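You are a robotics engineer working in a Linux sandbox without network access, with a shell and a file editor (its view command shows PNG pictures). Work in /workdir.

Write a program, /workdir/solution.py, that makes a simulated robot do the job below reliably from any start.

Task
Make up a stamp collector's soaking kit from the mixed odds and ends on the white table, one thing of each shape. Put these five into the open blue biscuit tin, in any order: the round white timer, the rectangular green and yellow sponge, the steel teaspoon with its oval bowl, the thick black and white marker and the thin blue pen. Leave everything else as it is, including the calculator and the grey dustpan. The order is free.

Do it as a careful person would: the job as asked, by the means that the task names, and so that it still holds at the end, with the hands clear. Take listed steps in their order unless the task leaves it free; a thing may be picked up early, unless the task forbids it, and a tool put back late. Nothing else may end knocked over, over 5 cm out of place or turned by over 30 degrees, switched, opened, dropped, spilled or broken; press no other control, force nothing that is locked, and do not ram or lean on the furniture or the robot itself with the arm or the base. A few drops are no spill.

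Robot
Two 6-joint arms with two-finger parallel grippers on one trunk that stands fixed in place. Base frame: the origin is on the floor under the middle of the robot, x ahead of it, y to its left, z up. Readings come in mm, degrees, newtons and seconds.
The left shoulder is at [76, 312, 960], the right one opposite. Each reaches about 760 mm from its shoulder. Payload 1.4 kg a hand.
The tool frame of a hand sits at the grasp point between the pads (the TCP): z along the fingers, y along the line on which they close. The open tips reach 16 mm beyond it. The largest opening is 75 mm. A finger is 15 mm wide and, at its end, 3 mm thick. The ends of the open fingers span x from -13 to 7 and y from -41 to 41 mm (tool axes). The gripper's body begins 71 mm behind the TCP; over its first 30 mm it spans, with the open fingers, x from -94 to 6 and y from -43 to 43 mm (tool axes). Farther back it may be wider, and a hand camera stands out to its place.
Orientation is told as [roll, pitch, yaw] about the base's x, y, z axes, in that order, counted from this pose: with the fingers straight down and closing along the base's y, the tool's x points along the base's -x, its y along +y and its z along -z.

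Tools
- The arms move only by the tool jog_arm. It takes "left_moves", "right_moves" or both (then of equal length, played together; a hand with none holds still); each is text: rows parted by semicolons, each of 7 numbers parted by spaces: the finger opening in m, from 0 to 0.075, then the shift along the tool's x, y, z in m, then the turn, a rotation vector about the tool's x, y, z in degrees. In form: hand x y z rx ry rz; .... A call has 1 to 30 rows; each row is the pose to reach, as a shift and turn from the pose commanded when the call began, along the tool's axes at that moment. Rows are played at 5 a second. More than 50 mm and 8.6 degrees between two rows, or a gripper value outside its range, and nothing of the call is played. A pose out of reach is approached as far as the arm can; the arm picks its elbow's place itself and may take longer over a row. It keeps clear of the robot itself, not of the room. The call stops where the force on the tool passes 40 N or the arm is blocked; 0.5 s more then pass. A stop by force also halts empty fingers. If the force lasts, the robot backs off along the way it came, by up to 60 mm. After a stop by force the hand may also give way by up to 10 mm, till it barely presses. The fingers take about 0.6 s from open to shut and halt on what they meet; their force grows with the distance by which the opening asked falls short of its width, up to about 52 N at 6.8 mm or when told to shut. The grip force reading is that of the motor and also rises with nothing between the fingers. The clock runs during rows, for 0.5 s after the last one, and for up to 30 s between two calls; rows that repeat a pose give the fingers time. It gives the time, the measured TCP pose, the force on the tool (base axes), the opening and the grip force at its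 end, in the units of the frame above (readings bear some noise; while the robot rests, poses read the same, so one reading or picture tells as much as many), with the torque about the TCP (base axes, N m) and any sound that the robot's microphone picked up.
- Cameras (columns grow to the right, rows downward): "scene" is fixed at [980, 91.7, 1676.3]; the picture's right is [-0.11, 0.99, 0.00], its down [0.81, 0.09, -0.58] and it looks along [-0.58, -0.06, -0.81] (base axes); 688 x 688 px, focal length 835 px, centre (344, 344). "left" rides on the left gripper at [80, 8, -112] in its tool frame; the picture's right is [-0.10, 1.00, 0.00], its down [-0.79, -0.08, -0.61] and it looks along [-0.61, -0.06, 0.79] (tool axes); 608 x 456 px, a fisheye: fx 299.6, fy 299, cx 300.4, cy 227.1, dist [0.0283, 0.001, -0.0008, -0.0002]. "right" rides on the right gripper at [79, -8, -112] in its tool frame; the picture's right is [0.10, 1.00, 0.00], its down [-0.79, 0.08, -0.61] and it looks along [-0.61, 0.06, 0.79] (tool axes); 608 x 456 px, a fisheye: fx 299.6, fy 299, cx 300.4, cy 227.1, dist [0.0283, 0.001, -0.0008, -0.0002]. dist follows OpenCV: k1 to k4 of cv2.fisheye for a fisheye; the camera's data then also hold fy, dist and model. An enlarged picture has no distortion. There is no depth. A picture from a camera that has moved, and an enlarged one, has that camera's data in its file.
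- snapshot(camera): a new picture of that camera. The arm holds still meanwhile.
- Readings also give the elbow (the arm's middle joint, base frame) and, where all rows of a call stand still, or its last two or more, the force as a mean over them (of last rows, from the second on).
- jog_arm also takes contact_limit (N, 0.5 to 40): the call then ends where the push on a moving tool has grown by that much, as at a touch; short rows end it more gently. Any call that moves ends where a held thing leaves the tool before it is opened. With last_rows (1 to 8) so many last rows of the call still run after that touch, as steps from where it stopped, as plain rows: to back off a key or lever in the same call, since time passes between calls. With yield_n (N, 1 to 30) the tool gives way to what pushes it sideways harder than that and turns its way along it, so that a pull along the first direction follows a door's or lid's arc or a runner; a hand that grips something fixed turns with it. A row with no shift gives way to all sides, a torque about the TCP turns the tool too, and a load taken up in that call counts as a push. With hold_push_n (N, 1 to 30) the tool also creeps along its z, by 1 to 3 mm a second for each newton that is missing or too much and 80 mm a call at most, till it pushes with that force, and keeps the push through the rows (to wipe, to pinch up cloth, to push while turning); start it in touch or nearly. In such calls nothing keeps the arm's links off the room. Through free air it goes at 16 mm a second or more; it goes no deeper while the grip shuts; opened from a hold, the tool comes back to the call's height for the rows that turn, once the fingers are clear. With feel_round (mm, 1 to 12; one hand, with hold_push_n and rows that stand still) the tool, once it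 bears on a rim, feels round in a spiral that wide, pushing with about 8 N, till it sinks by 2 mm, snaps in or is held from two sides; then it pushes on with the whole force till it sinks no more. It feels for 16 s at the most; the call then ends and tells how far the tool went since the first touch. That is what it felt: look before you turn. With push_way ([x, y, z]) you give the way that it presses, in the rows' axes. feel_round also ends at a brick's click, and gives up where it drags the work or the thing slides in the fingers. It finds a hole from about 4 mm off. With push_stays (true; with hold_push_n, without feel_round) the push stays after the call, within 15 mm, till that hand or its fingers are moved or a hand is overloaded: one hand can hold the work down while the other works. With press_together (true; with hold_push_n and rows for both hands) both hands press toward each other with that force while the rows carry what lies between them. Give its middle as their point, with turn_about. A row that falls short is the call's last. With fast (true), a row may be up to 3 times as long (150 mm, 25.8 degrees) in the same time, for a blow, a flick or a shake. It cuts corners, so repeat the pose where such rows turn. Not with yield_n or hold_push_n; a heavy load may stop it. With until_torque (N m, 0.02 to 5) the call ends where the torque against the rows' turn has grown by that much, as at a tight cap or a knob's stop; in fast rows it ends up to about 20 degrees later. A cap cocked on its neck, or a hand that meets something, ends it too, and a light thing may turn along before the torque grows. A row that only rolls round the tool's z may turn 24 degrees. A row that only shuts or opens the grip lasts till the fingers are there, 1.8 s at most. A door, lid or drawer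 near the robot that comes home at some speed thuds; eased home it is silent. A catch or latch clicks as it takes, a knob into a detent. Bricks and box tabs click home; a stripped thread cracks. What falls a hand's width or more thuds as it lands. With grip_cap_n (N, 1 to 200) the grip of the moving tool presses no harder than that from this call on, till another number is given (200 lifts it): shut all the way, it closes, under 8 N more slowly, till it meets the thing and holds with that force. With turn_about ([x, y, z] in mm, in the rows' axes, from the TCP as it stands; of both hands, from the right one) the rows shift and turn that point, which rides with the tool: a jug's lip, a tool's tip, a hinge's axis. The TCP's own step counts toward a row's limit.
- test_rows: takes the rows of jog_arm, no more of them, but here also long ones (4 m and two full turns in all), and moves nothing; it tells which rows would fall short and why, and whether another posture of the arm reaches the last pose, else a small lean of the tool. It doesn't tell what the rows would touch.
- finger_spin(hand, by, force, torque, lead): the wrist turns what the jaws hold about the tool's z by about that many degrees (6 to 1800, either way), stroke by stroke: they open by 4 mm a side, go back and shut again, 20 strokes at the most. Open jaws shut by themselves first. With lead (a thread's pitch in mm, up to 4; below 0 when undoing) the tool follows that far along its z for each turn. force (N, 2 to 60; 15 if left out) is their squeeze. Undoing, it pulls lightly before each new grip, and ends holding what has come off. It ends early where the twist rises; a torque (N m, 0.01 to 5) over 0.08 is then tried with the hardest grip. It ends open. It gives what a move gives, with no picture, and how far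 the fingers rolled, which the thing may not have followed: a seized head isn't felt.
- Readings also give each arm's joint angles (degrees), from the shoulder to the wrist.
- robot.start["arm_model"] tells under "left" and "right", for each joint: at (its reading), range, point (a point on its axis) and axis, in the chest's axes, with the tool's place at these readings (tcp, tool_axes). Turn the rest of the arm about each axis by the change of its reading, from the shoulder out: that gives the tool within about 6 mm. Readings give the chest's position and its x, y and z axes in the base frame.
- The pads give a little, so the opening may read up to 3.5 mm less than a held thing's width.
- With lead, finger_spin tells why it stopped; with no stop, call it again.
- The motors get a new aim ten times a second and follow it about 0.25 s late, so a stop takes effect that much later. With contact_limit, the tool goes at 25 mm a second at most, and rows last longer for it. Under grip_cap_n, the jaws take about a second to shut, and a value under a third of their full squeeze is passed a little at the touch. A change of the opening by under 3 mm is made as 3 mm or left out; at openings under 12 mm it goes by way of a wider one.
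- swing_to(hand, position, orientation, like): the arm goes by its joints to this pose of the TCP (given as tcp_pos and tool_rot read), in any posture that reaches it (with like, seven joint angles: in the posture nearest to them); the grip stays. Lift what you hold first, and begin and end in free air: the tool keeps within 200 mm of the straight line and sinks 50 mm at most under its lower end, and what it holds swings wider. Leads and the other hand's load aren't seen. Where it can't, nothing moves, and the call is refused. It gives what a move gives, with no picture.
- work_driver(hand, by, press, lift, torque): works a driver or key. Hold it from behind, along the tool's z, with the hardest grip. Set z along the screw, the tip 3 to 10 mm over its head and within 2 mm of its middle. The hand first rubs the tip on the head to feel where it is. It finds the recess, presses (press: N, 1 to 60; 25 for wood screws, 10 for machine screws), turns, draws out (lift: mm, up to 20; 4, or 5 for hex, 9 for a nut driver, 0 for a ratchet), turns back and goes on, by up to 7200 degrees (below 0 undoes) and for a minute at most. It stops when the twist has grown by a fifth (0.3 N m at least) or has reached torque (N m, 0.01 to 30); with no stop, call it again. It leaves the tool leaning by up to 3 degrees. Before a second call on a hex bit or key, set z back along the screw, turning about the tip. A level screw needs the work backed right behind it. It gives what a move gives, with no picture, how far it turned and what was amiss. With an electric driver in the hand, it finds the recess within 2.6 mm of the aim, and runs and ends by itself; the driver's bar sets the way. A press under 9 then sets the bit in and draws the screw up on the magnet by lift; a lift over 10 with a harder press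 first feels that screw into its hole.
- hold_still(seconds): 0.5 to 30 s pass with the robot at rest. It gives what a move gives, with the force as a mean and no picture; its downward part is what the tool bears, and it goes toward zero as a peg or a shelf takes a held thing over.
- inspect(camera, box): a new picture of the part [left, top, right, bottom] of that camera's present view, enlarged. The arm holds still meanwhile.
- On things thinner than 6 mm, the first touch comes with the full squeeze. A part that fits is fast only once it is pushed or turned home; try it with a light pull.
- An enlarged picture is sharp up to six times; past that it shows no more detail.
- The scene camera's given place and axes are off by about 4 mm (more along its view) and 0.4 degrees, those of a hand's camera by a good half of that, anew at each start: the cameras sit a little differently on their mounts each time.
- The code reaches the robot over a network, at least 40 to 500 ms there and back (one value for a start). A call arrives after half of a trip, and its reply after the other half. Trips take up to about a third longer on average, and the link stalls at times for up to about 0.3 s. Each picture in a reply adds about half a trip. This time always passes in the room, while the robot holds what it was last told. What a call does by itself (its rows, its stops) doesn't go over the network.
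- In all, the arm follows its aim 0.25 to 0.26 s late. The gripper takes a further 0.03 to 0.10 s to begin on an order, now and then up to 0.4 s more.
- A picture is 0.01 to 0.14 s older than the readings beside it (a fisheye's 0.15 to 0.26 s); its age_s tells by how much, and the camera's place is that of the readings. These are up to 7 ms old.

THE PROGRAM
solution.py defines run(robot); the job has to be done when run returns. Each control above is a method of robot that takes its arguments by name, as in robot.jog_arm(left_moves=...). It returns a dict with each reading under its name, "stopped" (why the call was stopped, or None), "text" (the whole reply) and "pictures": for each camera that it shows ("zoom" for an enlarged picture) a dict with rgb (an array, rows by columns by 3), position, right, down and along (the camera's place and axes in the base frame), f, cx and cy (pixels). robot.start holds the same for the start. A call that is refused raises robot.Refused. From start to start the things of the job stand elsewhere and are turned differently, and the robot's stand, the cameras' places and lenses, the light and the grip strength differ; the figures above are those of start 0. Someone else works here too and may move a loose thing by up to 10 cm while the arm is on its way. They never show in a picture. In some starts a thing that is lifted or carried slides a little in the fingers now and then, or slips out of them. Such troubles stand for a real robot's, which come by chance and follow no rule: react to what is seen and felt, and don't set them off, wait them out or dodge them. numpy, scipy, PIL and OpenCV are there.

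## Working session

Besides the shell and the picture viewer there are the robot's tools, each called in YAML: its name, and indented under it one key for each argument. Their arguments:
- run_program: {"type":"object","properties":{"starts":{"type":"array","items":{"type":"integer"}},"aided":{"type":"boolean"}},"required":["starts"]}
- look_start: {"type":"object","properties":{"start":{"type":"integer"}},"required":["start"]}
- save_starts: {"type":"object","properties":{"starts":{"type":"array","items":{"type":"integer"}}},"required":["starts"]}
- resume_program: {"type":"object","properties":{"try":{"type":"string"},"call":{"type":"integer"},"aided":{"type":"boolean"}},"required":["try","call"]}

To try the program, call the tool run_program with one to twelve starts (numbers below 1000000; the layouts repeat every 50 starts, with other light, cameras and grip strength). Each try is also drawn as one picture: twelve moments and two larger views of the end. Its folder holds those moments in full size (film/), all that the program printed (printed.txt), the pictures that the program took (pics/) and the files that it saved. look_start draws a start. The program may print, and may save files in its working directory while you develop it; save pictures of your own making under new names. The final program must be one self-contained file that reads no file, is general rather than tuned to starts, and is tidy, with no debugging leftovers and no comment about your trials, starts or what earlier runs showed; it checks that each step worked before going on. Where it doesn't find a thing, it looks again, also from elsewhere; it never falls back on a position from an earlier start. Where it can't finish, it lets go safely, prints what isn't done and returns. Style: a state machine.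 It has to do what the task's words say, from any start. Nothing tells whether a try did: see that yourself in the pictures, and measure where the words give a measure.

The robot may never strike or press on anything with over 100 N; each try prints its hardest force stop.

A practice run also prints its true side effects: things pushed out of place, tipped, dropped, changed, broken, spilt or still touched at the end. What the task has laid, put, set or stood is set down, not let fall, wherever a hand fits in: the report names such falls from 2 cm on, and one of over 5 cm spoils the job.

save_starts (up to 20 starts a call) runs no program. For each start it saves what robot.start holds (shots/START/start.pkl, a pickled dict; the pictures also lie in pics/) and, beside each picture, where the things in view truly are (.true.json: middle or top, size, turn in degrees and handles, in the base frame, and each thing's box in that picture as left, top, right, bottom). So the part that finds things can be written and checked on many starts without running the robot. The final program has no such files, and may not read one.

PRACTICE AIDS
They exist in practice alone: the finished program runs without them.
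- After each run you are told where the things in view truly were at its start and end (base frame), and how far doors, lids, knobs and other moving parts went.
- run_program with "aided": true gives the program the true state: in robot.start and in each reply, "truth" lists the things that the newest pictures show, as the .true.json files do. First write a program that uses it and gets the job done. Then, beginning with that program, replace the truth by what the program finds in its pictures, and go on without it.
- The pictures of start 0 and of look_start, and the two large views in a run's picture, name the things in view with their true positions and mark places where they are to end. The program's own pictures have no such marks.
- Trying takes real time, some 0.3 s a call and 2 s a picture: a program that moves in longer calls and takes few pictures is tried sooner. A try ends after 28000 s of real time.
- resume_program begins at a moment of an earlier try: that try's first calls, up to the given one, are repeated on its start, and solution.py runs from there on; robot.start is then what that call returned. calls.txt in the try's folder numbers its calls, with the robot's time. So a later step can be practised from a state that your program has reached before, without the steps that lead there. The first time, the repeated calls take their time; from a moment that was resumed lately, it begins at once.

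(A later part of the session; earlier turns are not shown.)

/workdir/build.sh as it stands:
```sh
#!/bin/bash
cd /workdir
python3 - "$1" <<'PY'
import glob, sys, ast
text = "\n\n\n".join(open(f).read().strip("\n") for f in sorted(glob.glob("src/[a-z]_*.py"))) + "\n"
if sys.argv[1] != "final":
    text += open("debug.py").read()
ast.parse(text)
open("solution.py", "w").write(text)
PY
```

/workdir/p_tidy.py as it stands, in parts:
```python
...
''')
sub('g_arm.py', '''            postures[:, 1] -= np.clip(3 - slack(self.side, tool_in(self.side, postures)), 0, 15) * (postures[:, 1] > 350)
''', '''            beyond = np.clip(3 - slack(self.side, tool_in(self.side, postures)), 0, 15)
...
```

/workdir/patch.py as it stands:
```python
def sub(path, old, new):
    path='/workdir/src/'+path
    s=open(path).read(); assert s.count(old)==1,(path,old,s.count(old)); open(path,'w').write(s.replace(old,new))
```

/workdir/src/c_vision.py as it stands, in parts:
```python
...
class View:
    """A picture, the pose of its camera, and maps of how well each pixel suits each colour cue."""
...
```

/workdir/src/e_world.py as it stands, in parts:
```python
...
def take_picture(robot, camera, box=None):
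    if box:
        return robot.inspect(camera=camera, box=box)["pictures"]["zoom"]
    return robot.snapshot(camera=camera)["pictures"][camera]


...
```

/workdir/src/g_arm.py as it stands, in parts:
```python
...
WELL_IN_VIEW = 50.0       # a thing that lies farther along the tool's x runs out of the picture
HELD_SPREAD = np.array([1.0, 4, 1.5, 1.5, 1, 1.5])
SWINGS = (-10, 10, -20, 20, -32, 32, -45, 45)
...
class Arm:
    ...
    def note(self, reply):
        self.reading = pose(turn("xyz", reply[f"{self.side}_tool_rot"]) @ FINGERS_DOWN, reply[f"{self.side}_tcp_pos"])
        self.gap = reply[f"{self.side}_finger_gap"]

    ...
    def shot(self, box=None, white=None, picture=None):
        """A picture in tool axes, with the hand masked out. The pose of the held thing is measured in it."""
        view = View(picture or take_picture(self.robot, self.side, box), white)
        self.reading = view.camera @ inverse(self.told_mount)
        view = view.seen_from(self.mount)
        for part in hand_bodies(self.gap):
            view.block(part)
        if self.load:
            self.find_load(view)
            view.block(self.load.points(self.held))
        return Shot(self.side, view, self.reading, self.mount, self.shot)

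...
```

View /workdir/pics/m.png

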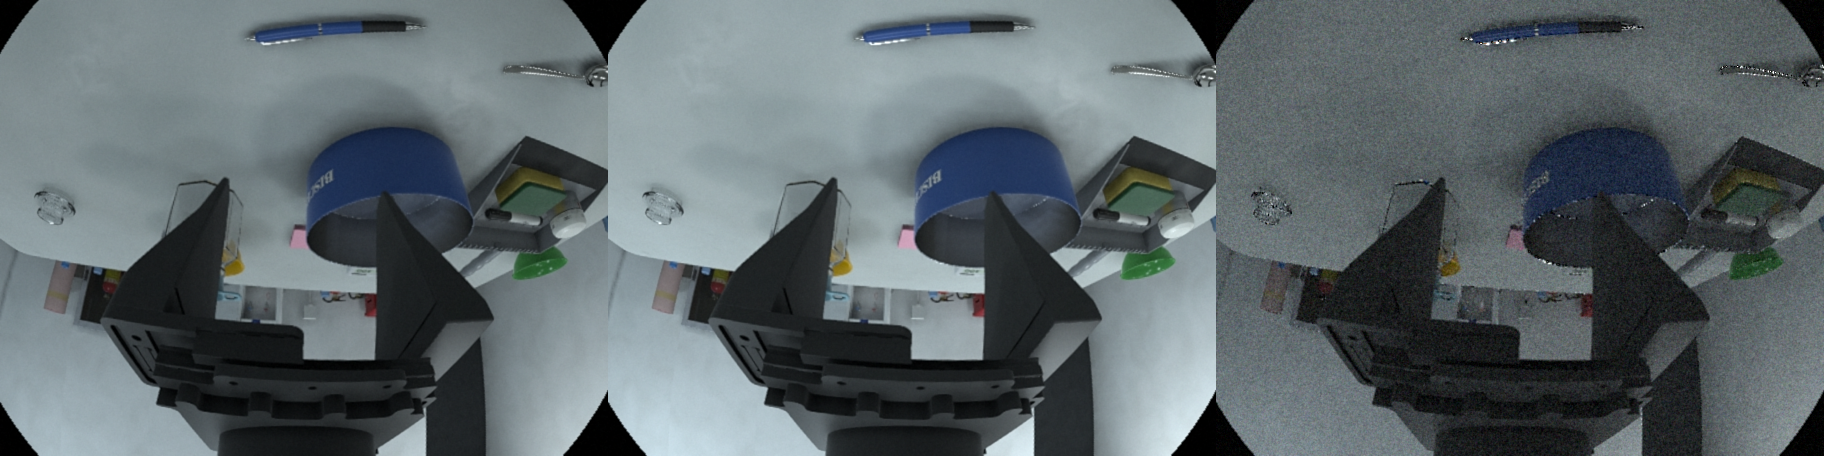

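```bash
cd /workdir && cp -r src src_bak_057 && python3 - <<'EOF'
from patch import sub
sub('g_arm.py', '''        view = View(picture or take_picture(self.robot, self.side, box), white)
        self.reading = view.camera''', '''        if not (picture or box):
            self.note(self.robot.hold_still(seconds=SETTLING))
        view = View(picture or take_picture(self.robot, self.side, box), white)
        self.reading = view.camera''')
sub('g_arm.py', '''HELD_SPREAD = ''', '''SETTLING = 0.5            # a picture is older than the reading beside it, so the hand has to be at rest before
HELD_SPREAD = ''')
EOF
diff -r src src_bak_057; cat replay.py; cat lib.py; cat src/b_shapes.py; python3 view_pics.py 061_start830 077 082 094
```

```text
diff -r src/g_arm.py src_bak_057/g_arm.py
10d9
< SETTLING = 0.5            # a picture is older than the reading beside it, so the hand has to be at rest before
55,56d53
<         if not (picture or box):
<             self.note(self.robot.hold_still(seconds=SETTLING))
from lib import *
BY={s.name:s for s in SHAPES}
def restore(run,i):
    s=pickle.load(open(f'runs/{run}/shots.pkl','rb'))[i] if isinstance(run,str) else run[i]
    w=World();w.at={BY[k]:v.copy() for k,v in s['at'].items()};w.error={k:v.copy() for k,v in s['error'].items()};w.covariance=s['cov'].copy();w.bare=s['bare'].copy()
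    for k,i in s.get('form',{}).items(): w.form[BY[k]]=((BY[k],)+OTHER_FORMS.get(BY[k],()))[i]
    w.touched={BY[k] for k in s.get('touched',())}
    v=View(s['picture'])
    if s['camera']!='scene': v=v.seen_from(s['mount']);v.open=s['open'].astype('f4')
    return w,Shot(s['camera'],v,s['told'],s['mount'],None),s
import glob,pickle,json,time,sys
for f in sorted(glob.glob('/workdir/src/[a-z]_*.py')): exec(compile(open(f).read(),f,'exec'))
np.set_printoptions(suppress=True,linewidth=200,precision=1)
NAMES={'biscuit tin':TIN,'kitchen timer':TIMER,'sponge':SPONGE,'marker pen':MARKER,'pen':PEN,'teaspoon':SPOON,'dustpan':PAN,'funnel':FUNNEL}
def truth_poses(things):
    T={}
    for t in things:
        s=NAMES.get(t['name'])
        if s is None: continue
        c=t.get('centre',t.get('top'))
        if s is SPONGE:
            k=np.array(t['corners']); e=k[1]-k[0]
            if np.linalg.norm(e)<75: e=k[2]-k[1]
            T[s]=flat_pose(c[0],c[1],t['top_z']-32,np.degrees(np.arctan2(e[1],e[0])))
        elif s is PAN:
            y=t['yaw']+180; T[s]=flat_pose(c[0]-18*np.cos(np.radians(y)),c[1]-18*np.sin(np.radians(y)),750,y)
        elif s in (TIN,FUNNEL): T[s]=flat_pose(c[0],c[1],750,0)
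        else: T[s]=flat_pose(c[0],c[1],{MARKER:c[2]-10,TIMER:c[2]-17}.get(s,t['foot_top_z'][0]),t['yaw'])@pose(np.eye(3),[0,1.2 if s in(MARKER,PEN) else 0,0])
    return T
def start_truth(s):
    th=[]
    for c in ['left','right','scene']: th+=json.load(open(f'/workdir/shots/{s}/pics/000_{c}.true.json'))['things']
    T=truth_poses(th)
    if PAN not in T: T[PAN]=flat_pose(T[MARKER][0,3]-1.2,T[MARKER][1,3],750,0)
    return T
def draw(im,view,shape,at,col=(255,0,0),k=1):
    for part,p,n in outlines(shape,at,view.eye,3.0):
        for u,v in view.project(p): cv2.circle(im,(int(round((u+.5)*k-.5)),int(round((v+.5)*k-.5))),0,col,-1)

def read_pose(reply, side):
    return pose(turn("xyz", reply[f"{side}_tool_rot"]) @ FINGERS_DOWN, reply[f"{side}_tcp_pos"])
def hand_shot0(st,h,pic=None,off=None):
    v=View(pic or st['pictures'][h]);rd=read_pose(st,h);m=inverse(rd)@v.camera;g=st[h+'_finger_gap']
    if off is None: off=finger_offset(v.seen_from(m),g)
    m=shifted(m,-off);v=v.seen_from(m)
    for b in hand_bodies(g): v.block(b)
    return Shot(h,v,rd,m,None)
def scene_shot(p):
    v=View(p);return Shot('scene',v,v.camera,np.eye(4),None)
def body(s,at): return s.points(at)
# ---------------------------------------------------------------- what the things look like

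Part = namedtuple("Part", "points cue weight")


def lathe(*rings, stretch=1.0, at=0.0):
    """Rings (radius, height) about z."""
    a = np.linspace(0, 2 * np.pi, 60, endpoint=False)
    return np.vstack([np.c_[at + stretch * r * np.cos(a), r * np.sin(a), np.full_like(a, z)] for r, z in rings])


def rod(height, *rings):
    """Rings (place along x, radius) about a level axis."""
    a = np.linspace(0, 2 * np.pi, 20, endpoint=False)
    return np.vstack([np.c_[np.full_like(a, x), r * np.cos(a), height + r * np.sin(a)] for x, r in rings])


def slab(length, width, corner, bottom, top):
    rings = lathe((corner, bottom), (corner, top))
    return rings + np.sign(rings + 1e-9) * [length / 2 - corner, width / 2 - corner, 0]


def mirrored(*corners):
    return np.array([(x, side * y, z) for x, y, z in corners for side in (-1.0, 1.0)])


@dataclass(frozen=True, eq=False)
class Shape:
    """Convex coloured parts, the most telling first, about the middle of the footprint; x is along the length."""
    name: str
    parts: tuple
    size: tuple
    period: float  # the turn about z after which it looks the same; 0 for round things
    sure: float    # the least match that counts as having seen it

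    def points(self, at):
        return apply(at, np.vstack([part.points for part in self.parts]))

    def moved(self, by):
        return replace(self, parts=tuple(part._replace(points=apply(by, part.points)) for part in self.parts))

    def tipped(self, axis, angle, period, weights, sure):
        """The same thing lying another way up."""
        tip = pose(turn(axis, angle), np.zeros(3))
        low, high = self.points(tip).min(0), self.points(tip).max(0)
        parts = self.moved(shifted(tip, -np.r_[(low[:2] + high[:2]) / 2, low[2]])).parts
        parts = sorted((part._replace(weight=w) for part, w in zip(parts, weights)), key=lambda part: -part.weight)
        return Shape(self.name, tuple(parts), tuple(np.round(high - low).astype(int)), period, sure)


TIN = Shape("biscuit tin", (
    Part(lathe((96.9, 83.7)), "mouth", 1.0),
    Part(lathe((97.4, 0.8), (97, 82.7)), "blue", 1.0)), (196, 196, 85), 0, 0.45)
TIMER = Shape("timer", (
    Part(lathe((31, 35.2), (31, 46), (30.6, 52), (28.5, 56), (20, 61)), "light", 1.0),
    Part(lathe((30.7, 0), (30.7, 33)), "grey", 0.25)), (62, 62, 61), 0, 0.7)
SPONGE = Shape("sponge", (
    Part(slab(93.5, 63, 7, 24.6, 30.5), "green", 1.0),
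    Part(slab(93.5, 63.5, 7, 1, 24), "yellow", 0.3)), (92, 62, 31), 180, 0.5)
MARKER = Shape("marker", (
    Part(rod(8.5, (19, 8.8), (64, 8.8), (67.3, 7.5)), "glossy", 1.0),
    Part(rod(8.5, (-59, 8), (19, 8)), "light", 0.7),
    Part(rod(8.5, (-67.2, 7.6), (-59, 8.2)), "dark", 0.5)), (135, 18, 18), 360, 0.6)
PEN = Shape("pen", (
    Part(rod(5, (-61.8, 3.5), (-58, 4.8), (19.4, 4.8)), "blue", 1.0),
    Part(rod(5, (19.4, 4.5), (52.7, 4.5)), "dark", 0.7)), (142, 10, 10), 360, 0.55)
SPOON = Shape("teaspoon", (
    Part(lathe((14.1, 9), (8.5, 1.5), stretch=1.62, at=46), "steel", 1.0),
    Part(mirrored((-69, 1.5, 2), (-66, 4, 2), (-52, 4.2, 3), (6, 1.6, 12), (21, 1.6, 10.5)), "steel", 1.0)),
    (140, 29, 14), 360, 0.64)
PAN = Shape("dustpan", (
    Part(mirrored((-152.6, 118, 1), (10, 120, 45), (61.3, 122, 45), (60.3, 122, 0)), "tray", 1.0),
    Part(mirrored((64, 8.7, 32), (64, 8.7, 50), (176, 8.7, 44), (176, 8.7, 57)), "tray", 0.3)),
    (380, 245, 64), 360, 0.42)
FUNNEL = Shape("jar with funnel", (
    Part(lathe((43, 141), (38, 112)), "teal", 1.0),), (124, 124, 145), 0, 0.35)
JAR = lathe((48, 0), (66, 145))  # all that the glass and the funnel take up

SPONGE_ON_EDGE = SPONGE.tipped("x", 90, 360, (0.5, 1.0), 0.55)
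SPONGE_UPSIDE_DOWN = SPONGE.tipped("x", 180, 180, (0.3, 1.0), 0.55)
TIMER_ON_SIDE = TIMER.tipped("y", 90, 360, (1.0, 0.6), 0.8)
OTHER_FORMS = {SPONGE: (SPONGE_ON_EDGE, SPONGE_UPSIDE_DOWN), TIMER: (TIMER_ON_SIDE,)}
```

View /workdir/pics/m.png

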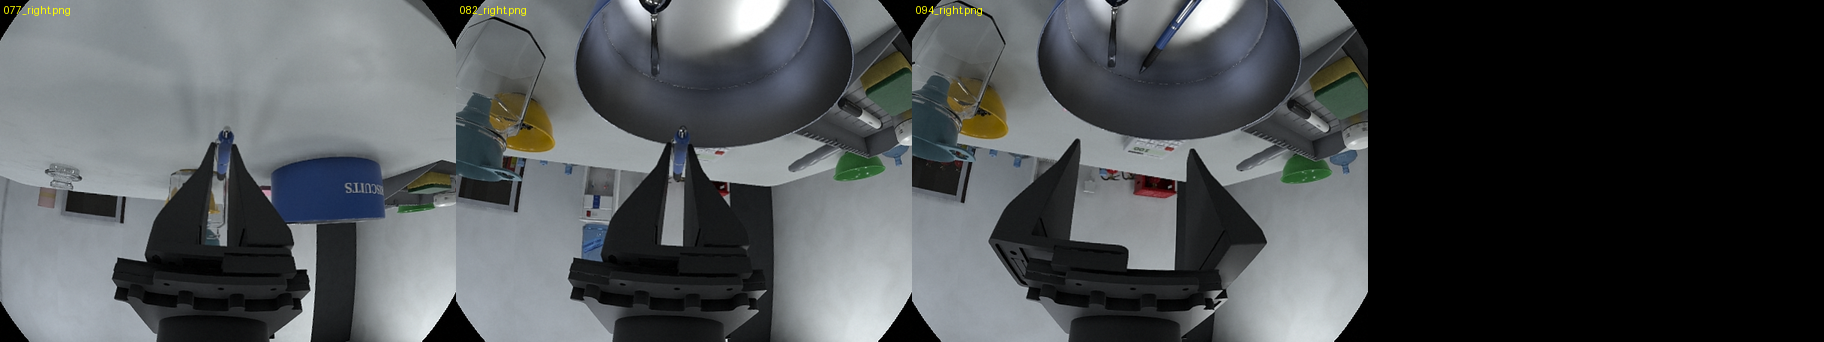

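```bash
cd /workdir && ./build.sh final && cp solution.py final_067.py && diff final_057.py solution.py; awk 'length>120' solution.py | wc -l
```

```text
1130a1131
> SETTLING = 0.5            # a picture is older than the reading beside it, so the hand has to be at rest before
1174a1176,1177
>         if not (picture or box):
>             self.note(self.robot.hold_still(seconds=SETTLING))
0
```

run_program:
  starts: [900,901,902,903,904,905,906,907,908,909,910,911]

```text
start 900: the program ran to its end; ended at 542 s after 373 calls; force stops 0; side effects: sponge was let fall 3 cm into its place; picture: runs/067_start900/film.png
truly, at the start (base frame, mm): kitchen timer middle [510.0, 280.0, 771.0], turned -90.0 degrees; biscuit tin top [603.0, -73.0, 754.0], turned -7.0 degrees; sponge middle [493.0, 175.0, 770.0]; marker pen middle [570.0, 220.0, 763.0], turned -90.0 degrees; teaspoon middle [418.0, -23.0, 757.0], turned -89.0 degrees; pen middle [396.0, -262.0, 755.0], turned -35.0 degrees; dial middle [510.0, 280.0, 802.0], turned to 0.0 degrees (shut 0.0, open 355.0); biscuit tin middle [603.0, -73.0, 792.0], turned -7.0 degrees
truly, at the end (base frame, mm): kitchen timer middle [590.0, -47.0, 803.0], turned -94.0 degrees; biscuit tin top [604.0, -69.0, 754.0], turned -7.0 degrees; sponge middle [609.0, -38.0, 770.0]; marker pen middle [623.0, -101.0, 767.0], turned 19.0 degrees; teaspoon middle [618.0, -118.0, 761.0], turned -156.0 degrees; pen middle [609.0, -94.0, 758.0], turned 22.0 degrees
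truly, parts that move: dial turns from 0 (shut) to 355 (open) degrees: 0 at the start, 0 to 0.5 on the way, 0.5 at the end
lift, teaspoon: the right arm was stopped: stopped in row 2 (right hand): the held thing left the tool; the commanded pose is now the measured one
lift, teaspoon: the right arm was stopped: stopped in row 3 (right hand): the held thing left the tool; the commanded pose is now the measured one
set_down, timer: the hand met something 41 mm early
All five things are in the tin.

start 901: the program ran to its end; ended at 571 s after 406 calls; force stops 0; side effects: none; picture: runs/067_start901/film.png
truly, at the start (base frame, mm): kitchen timer middle [590.0, 199.0, 771.0], turned -90.0 degrees; biscuit tin top [622.0, -109.0, 754.0], turned -8.0 degrees; sponge middle [573.0, 94.0, 770.0]; marker pen middle [650.0, 139.0, 763.0], turned -90.0 degrees; teaspoon middle [426.0, -134.0, 757.0], turned -94.0 degrees; pen middle [629.0, -389.0, 755.0], turned 176.0 degrees; dial middle [590.0, 199.0, 802.0], turned to 0.0 degrees (shut 0.0, open 355.0); biscuit tin middle [622.0, -109.0, 792.0], turned -8.0 degrees
truly, at the end (base frame, mm): kitchen timer middle [615.0, -82.0, 803.0], turned -85.0 degrees; sponge middle [615.0, -79.0, 770.0]; marker pen middle [634.0, -135.0, 764.0], turned 8.0 degrees; teaspoon middle [637.0, -152.0, 761.0], turned -164.0 degrees; pen middle [621.0, -117.0, 759.0], turned -166.0 degrees
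truly, parts that move: dial turns from 0 (shut) to 355 (open) degrees: 0 at the start, 0 to 0 on the way, 0 at the end
aim, marker: it isn't seen as it was from above
All five things are in the tin.

start 902: the program ran to its end; ended at 529 s after 371 calls; force stops 0; side effects: none; picture: runs/067_start902/film.png
truly, at the start (base frame, mm): kitchen timer middle [551.0, 230.0, 771.0], turned -90.0 degrees; biscuit tin top [585.0, -114.0, 754.0], turned -17.0 degrees; sponge middle [534.0, 125.0, 770.0]; marker pen middle [611.0, 170.0, 763.0], turned -90.0 degrees; teaspoon middle [350.0, -142.0, 757.0], turned 88.0 degrees; pen middle [413.0, -297.0, 755.0], turned -148.0 degrees; biscuit tin middle [585.0, -114.0, 792.0], turned -17.0 degrees; dial middle [551.0, 230.0, 802.0], turned to 0.0 degrees (shut 0.0, open 355.0); funnel middle [677.0, -320.0, 856.0], turned -90.0 degrees
truly, at the end (base frame, mm): kitchen timer middle [585.0, -87.0, 803.0], turned -88.0 degrees; biscuit tin top [588.0, -120.0, 754.0], turned -15.0 degrees; sponge middle [571.0, -91.0, 770.0]; marker pen middle [597.0, -169.0, 762.0], turned 2.0 degrees; teaspoon middle [593.0, -148.0, 761.0], turned 9.0 degrees; pen middle [591.0, -128.0, 759.0], turned -161.0 degrees
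truly, parts that move: dial turns from 0 (shut) to 355 (open) degrees: 0 at the start, 0 to 0 on the way, 0 at the end
All five things are in the tin.

start 903: the program ran to its end; ended at 402 s after 333 calls; force stops 0; side effects: none; picture: runs/067_start903/film.png
truly, at the start (base frame, mm): kitchen timer middle [534.0, 230.0, 771.0], turned -90.0 degrees; biscuit tin top [594.0, -137.0, 754.0], turned 85.0 degrees; sponge middle [517.0, 125.0, 770.0]; marker pen middle [594.0, 170.0, 763.0], turned -90.0 degrees; teaspoon middle [379.0, -77.0, 757.0], turned -22.0 degrees; pen middle [456.0, -333.0, 755.0], turned -146.0 degrees; biscuit tin middle [594.0, -137.0, 792.0], turned 85.0 degrees; dial middle [534.0, 230.0, 802.0], turned to 0.0 degrees (shut 0.0, open 355.0)
truly, at the end (base frame, mm): kitchen timer middle [593.0, -103.0, 803.0], turned -76.0 degrees; biscuit tin top [595.0, -141.0, 754.0], turned 85.0 degrees; sponge middle [589.0, -102.0, 770.0]; marker pen middle [606.0, -168.0, 764.0], turned 22.0 degrees; teaspoon middle [598.0, -189.0, 761.0], turned 13.0 degrees; pen middle [599.0, -150.0, 759.0], turned -161.0 degrees
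truly, parts that move: dial turns from 0 (shut) to 355 (open) degrees: 0 at the start, 0 to 0 on the way, 0 at the end
All five things are in the tin.

start 904: the program ran to its end; ended at 358 s after 241 calls; force stops 0; side effects: none; picture: runs/067_start904/film.png
truly, at the start (base frame, mm): kitchen timer middle [524.0, 180.0, 771.0], turned -90.0 degrees; biscuit tin top [571.0, -156.0, 754.0], turned 70.0 degrees; sponge middle [507.0, 75.0, 770.0]; marker pen middle [584.0, 120.0, 763.0], turned -90.0 degrees; teaspoon middle [395.0, -206.0, 757.0], turned 82.0 degrees; pen middle [391.0, -386.0, 755.0], turned -72.0 degrees; dial middle [524.0, 180.0, 802.0], turned to 0.0 degrees (shut 0.0, open 355.0); biscuit tin middle [571.0, -156.0, 792.0], turned 70.0 degrees; dustpan middle [602.0, 120.0, 782.0], turned 180.0 degrees
truly, at the end (base frame, mm): kitchen timer middle [579.0, -108.0, 803.0], turned -108.0 degrees; biscuit tin top [571.0, -153.0, 754.0], turned 70.0 degrees; sponge middle [560.0, -120.0, 770.0]; marker pen middle [583.0, -204.0, 764.0], turned -173.0 degrees; teaspoon middle [572.0, -187.0, 761.0], turned 14.0 degrees; pen middle [576.0, -172.0, 758.0], turned 16.0 degrees; dustpan middle [602.0, 120.0, 782.0], turned -180.0 degrees; funnel middle [677.0, -370.0, 856.0], turned -90.0 degrees
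truly, parts that move: dial turns from 0 (shut) to 355 (open) degrees: 0 at the start, 0 to 0 on the way, 0 at the end
All five things are in the tin.

start 905: the program ran to its end; ended at 604 s after 374 calls; force stops 0; side effects: none; picture: runs/067_start905/film.png
truly, at the start (base frame, mm): kitchen timer middle [590.0, 186.0, 771.0], turned -90.0 degrees; biscuit tin top [683.0, -128.0, 754.0], turned 94.0 degrees; sponge middle [573.0, 81.0, 770.0]; marker pen middle [650.0, 126.0, 763.0], turned -90.0 degrees; teaspoon middle [463.0, -66.0, 757.0], turned 7.0 degrees; pen middle [528.0, -442.0, 755.0], turned 101.0 degrees
truly, at the end (base frame, mm): kitchen timer middle [678.0, -101.0, 803.0], turned -92.0 degrees; biscuit tin top [683.0, -126.0, 754.0], turned 94.0 degrees; sponge middle [660.0, -100.0, 770.0]; marker pen middle [683.0, -153.0, 762.0], turned -154.0 degrees; teaspoon middle [696.0, -173.0, 761.0], turned 22.0 degrees; pen middle [677.0, -139.0, 758.0], turned -157.0 degrees
truly, parts that move: dial turns from 0 (shut) to 355 (open) degrees: 0 at the start, 0 to 0 on the way, 0 at the end
All five things are in the tin.

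start 906: the program ran to its end; ended at 488 s after 369 calls; force stops 0; side effects: none; picture: runs/067_start906/film.png
truly, at the start (base frame, mm): kitchen timer middle [537.0, 180.0, 771.0], turned -90.0 degrees; biscuit tin top [600.0, -119.0, 754.0], turned 93.0 degrees; sponge middle [520.0, 75.0, 770.0]; marker pen middle [597.0, 120.0, 763.0], turned -90.0 degrees; teaspoon middle [372.0, -230.0, 757.0], turned 128.0 degrees; pen middle [464.0, -321.0, 755.0], turned 94.0 degrees; biscuit tin middle [600.0, -119.0, 792.0], turned 93.0 degrees; dial middle [537.0, 180.0, 802.0], turned to 0.0 degrees (shut 0.0, open 355.0)
truly, at the end (base frame, mm): kitchen timer middle [591.0, -89.0, 803.0], turned -79.0 degrees; biscuit tin top [601.0, -115.0, 754.0], turned 93.0 degrees; sponge middle [590.0, -86.0, 770.0]; marker pen middle [608.0, -143.0, 764.0], turned 12.0 degrees; teaspoon middle [615.0, -160.0, 761.0], turned -161.0 degrees; pen middle [598.0, -125.0, 759.0], turned -161.0 degrees; funnel middle [677.0, -370.0, 856.0], turned -90.0 degrees
truly, parts that move: dial turns from 0 (shut) to 355 (open) degrees: 0 at the start, 0 to 0.1 on the way, 0.1 at the end
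All five things are in the tin.

start 907: the program ran to its end; ended at 571 s after 366 calls; force stops 0; side effects: none; picture: runs/067_start907/film.png
truly, at the start (base frame, mm): kitchen timer middle [590.0, 182.0, 771.0], turned -90.0 degrees; biscuit tin top [650.0, -148.0, 754.0], turned -90.0 degrees; sponge middle [573.0, 77.0, 770.0]; marker pen middle [650.0, 122.0, 763.0], turned -90.0 degrees; teaspoon middle [468.0, -155.0, 757.0], turned -165.0 degrees; pen middle [625.0, -403.0, 755.0], turned -16.0 degrees; dial middle [590.0, 182.0, 802.0], turned to 0.0 degrees (shut 0.0, open 355.0); biscuit tin middle [650.0, -148.0, 792.0], turned -90.0 degrees
truly, at the end (base frame, mm): kitchen timer middle [648.0, -116.0, 803.0], turned -63.0 degrees; biscuit tin top [648.0, -149.0, 754.0], turned -90.0 degrees; sponge middle [637.0, -115.0, 770.0]; marker pen middle [656.0, -189.0, 764.0], turned -165.0 degrees; teaspoon middle [636.0, -171.0, 761.0], turned -165.0 degrees; pen middle [663.0, -206.0, 758.0], turned 13.0 degrees
truly, parts that move: dial turns from 0 (shut) to 355 (open) degrees: 0 at the start, 0 to 0 on the way, 0 at the end
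All five things are in the tin.

start 908: the program ran to its end; ended at 594 s after 372 calls; force stops 0; side effects: none; picture: runs/067_start908/film.png
truly, at the start (base frame, mm): kitchen timer middle [608.0, 180.0, 771.0], turned -90.0 degrees; biscuit tin top [612.0, -158.0, 754.0], turned -95.0 degrees; sponge middle [591.0, 75.0, 770.0]; marker pen middle [668.0, 120.0, 763.0], turned -90.0 degrees; teaspoon middle [470.0, -165.0, 757.0], turned 88.0 degrees; pen middle [451.0, -328.0, 755.0], turned 60.0 degrees; biscuit tin middle [612.0, -158.0, 792.0], turned -95.0 degrees
truly, at the end (base frame, mm): kitchen timer middle [613.0, -132.0, 803.0], turned -82.0 degrees; biscuit tin top [612.0, -155.0, 754.0], turned -96.0 degrees; sponge middle [604.0, -124.0, 770.0]; marker pen middle [625.0, -186.0, 764.0], turned 21.0 degrees; teaspoon middle [629.0, -203.0, 761.0], turned 14.0 degrees; pen middle [616.0, -171.0, 759.0], turned 18.0 degrees
truly, parts that move: dial turns from 0 (shut) to 355 (open) degrees: 0 at the start, 0 to 0 on the way, 0 at the end
All five things are in the tin.

start 909: the program ran to its end; ended at 591 s after 367 calls; force stops 0; side effects: none; picture: runs/067_start909/film.png
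truly, at the start (base frame, mm): kitchen timer middle [608.0, 230.0, 771.0], turned -90.0 degrees; biscuit tin top [668.0, -100.0, 754.0], turned -90.0 degrees; sponge middle [591.0, 125.0, 770.0]; marker pen middle [668.0, 170.0, 763.0], turned -90.0 degrees; teaspoon middle [519.0, -69.0, 757.0], turned 99.0 degrees; pen middle [526.0, -354.0, 755.0], turned 115.0 degrees
truly, at the end (base frame, mm): kitchen timer middle [663.0, -68.0, 803.0], turned -85.0 degrees; biscuit tin top [668.0, -95.0, 754.0], turned -90.0 degrees; sponge middle [661.0, -65.0, 770.0]; marker pen middle [678.0, -121.0, 763.0], turned 27.0 degrees; teaspoon middle [685.0, -139.0, 761.0], turned 20.0 degrees; pen middle [665.0, -111.0, 759.0], turned -153.0 degrees
truly, parts that move: dial turns from 0 (shut) to 355 (open) degrees: 0 at the start, 0 to 0 on the way, 0 at the end
All five things are in the tin.

start 910: the program ran to its end; ended at 539 s after 360 calls; force stops 0; side effects: none; picture: runs/067_start910/film.png
truly, at the start (base frame, mm): kitchen timer middle [557.0, 180.0, 771.0], turned -90.0 degrees; biscuit tin top [617.0, -150.0, 754.0], turned -90.0 degrees; sponge middle [540.0, 75.0, 770.0]; marker pen middle [617.0, 120.0, 763.0], turned -90.0 degrees; teaspoon middle [381.0, -2.0, 757.0], turned -81.0 degrees; pen middle [431.0, -258.0, 755.0], turned -170.0 degrees; biscuit tin middle [617.0, -150.0, 792.0], turned -90.0 degrees
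truly, at the end (base frame, mm): kitchen timer middle [617.0, -123.0, 803.0], turned -75.0 degrees; biscuit tin top [619.0, -151.0, 754.0], turned -89.0 degrees; sponge middle [611.0, -122.0, 770.0]; marker pen middle [629.0, -172.0, 764.0], turned 13.0 degrees; teaspoon middle [631.0, -201.0, 761.0], turned -164.0 degrees; pen middle [617.0, -161.0, 758.0], turned -166.0 degrees; funnel middle [677.0, -370.0, 856.0], turned -90.0 degrees
truly, parts that move: dial turns from 0 (shut) to 355 (open) degrees: 0 at the start, 0 to 0 on the way, 0 at the end
All five things are in the tin.

start 911: the program ran to its end; ended at 293 s after 234 calls; force stops 0; side effects: none; picture: runs/067_start911/film.png
truly, at the start (base frame, mm): kitchen timer middle [500.0, 180.0, 771.0], turned -90.0 degrees; biscuit tin top [529.0, -249.0, 754.0], turned 110.0 degrees; sponge middle [483.0, 75.0, 770.0]; marker pen middle [560.0, 120.0, 763.0], turned -90.0 degrees; teaspoon middle [449.0, -42.0, 757.0], turned 178.0 degrees; pen middle [460.0, -451.0, 755.0], turned -176.0 degrees; dial middle [500.0, 180.0, 802.0], turned to 0.0 degrees (shut 0.0, open 355.0); biscuit tin middle [529.0, -249.0, 792.0], turned 110.0 degrees; dustpan middle [578.0, 120.0, 782.0], turned 180.0 degrees
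truly, at the end (base frame, mm): kitchen timer middle [517.0, -225.0, 806.0], turned -131.0 degrees; biscuit tin top [529.0, -248.0, 754.0], turned 109.0 degrees; sponge middle [529.0, -231.0, 774.0]; marker pen middle [539.0, -304.0, 764.0], turned -170.0 degrees; teaspoon middle [529.0, -286.0, 761.0], turned -178.0 degrees; pen middle [529.0, -262.0, 758.0], turned -173.0 degrees; dustpan middle [578.0, 120.0, 782.0], turned -180.0 degrees; dial middle [515.0, -220.0, 836.0], turned to 0.0 degrees (shut 0.0, open 355.0); biscuit tin middle [529.0, -248.0, 792.0], turned 109.0 degrees
truly, parts that move: dial turns from 0 (shut) to 355 (open) degrees: 0 at the start, 0 to 0 on the way, 0 at the end
All five things are in the tin.
```

```bash
cd /workdir && python3 ends.py 067 && cat ends.py
```

```text
import sys, glob
from PIL import Image, ImageDraw
tiles=[]
for r in sorted(glob.glob('runs/%s_start*'%sys.argv[1])):
    im=Image.open(r+'/film.png').convert('RGB')
    t=Image.new('RGB',(600,400))
    t.paste(im.crop((60,0,260,200)),(0,0)); t.paste(im.crop((1020,400,1220,600)),(0,200)); t.paste(im.crop((120,600,520,1000)),(200,0))
    ImageDraw.Draw(t).text((4,4),r.split('_')[-1],fill=(255,255,0)); tiles.append(t)
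M=Image.new('RGB',(1800,400*((len(tiles)+2)//3)))
for i,t in enumerate(tiles): M.paste(t,(600*(i%3),400*(i//3)))
M.save('pics/ends.png')
```

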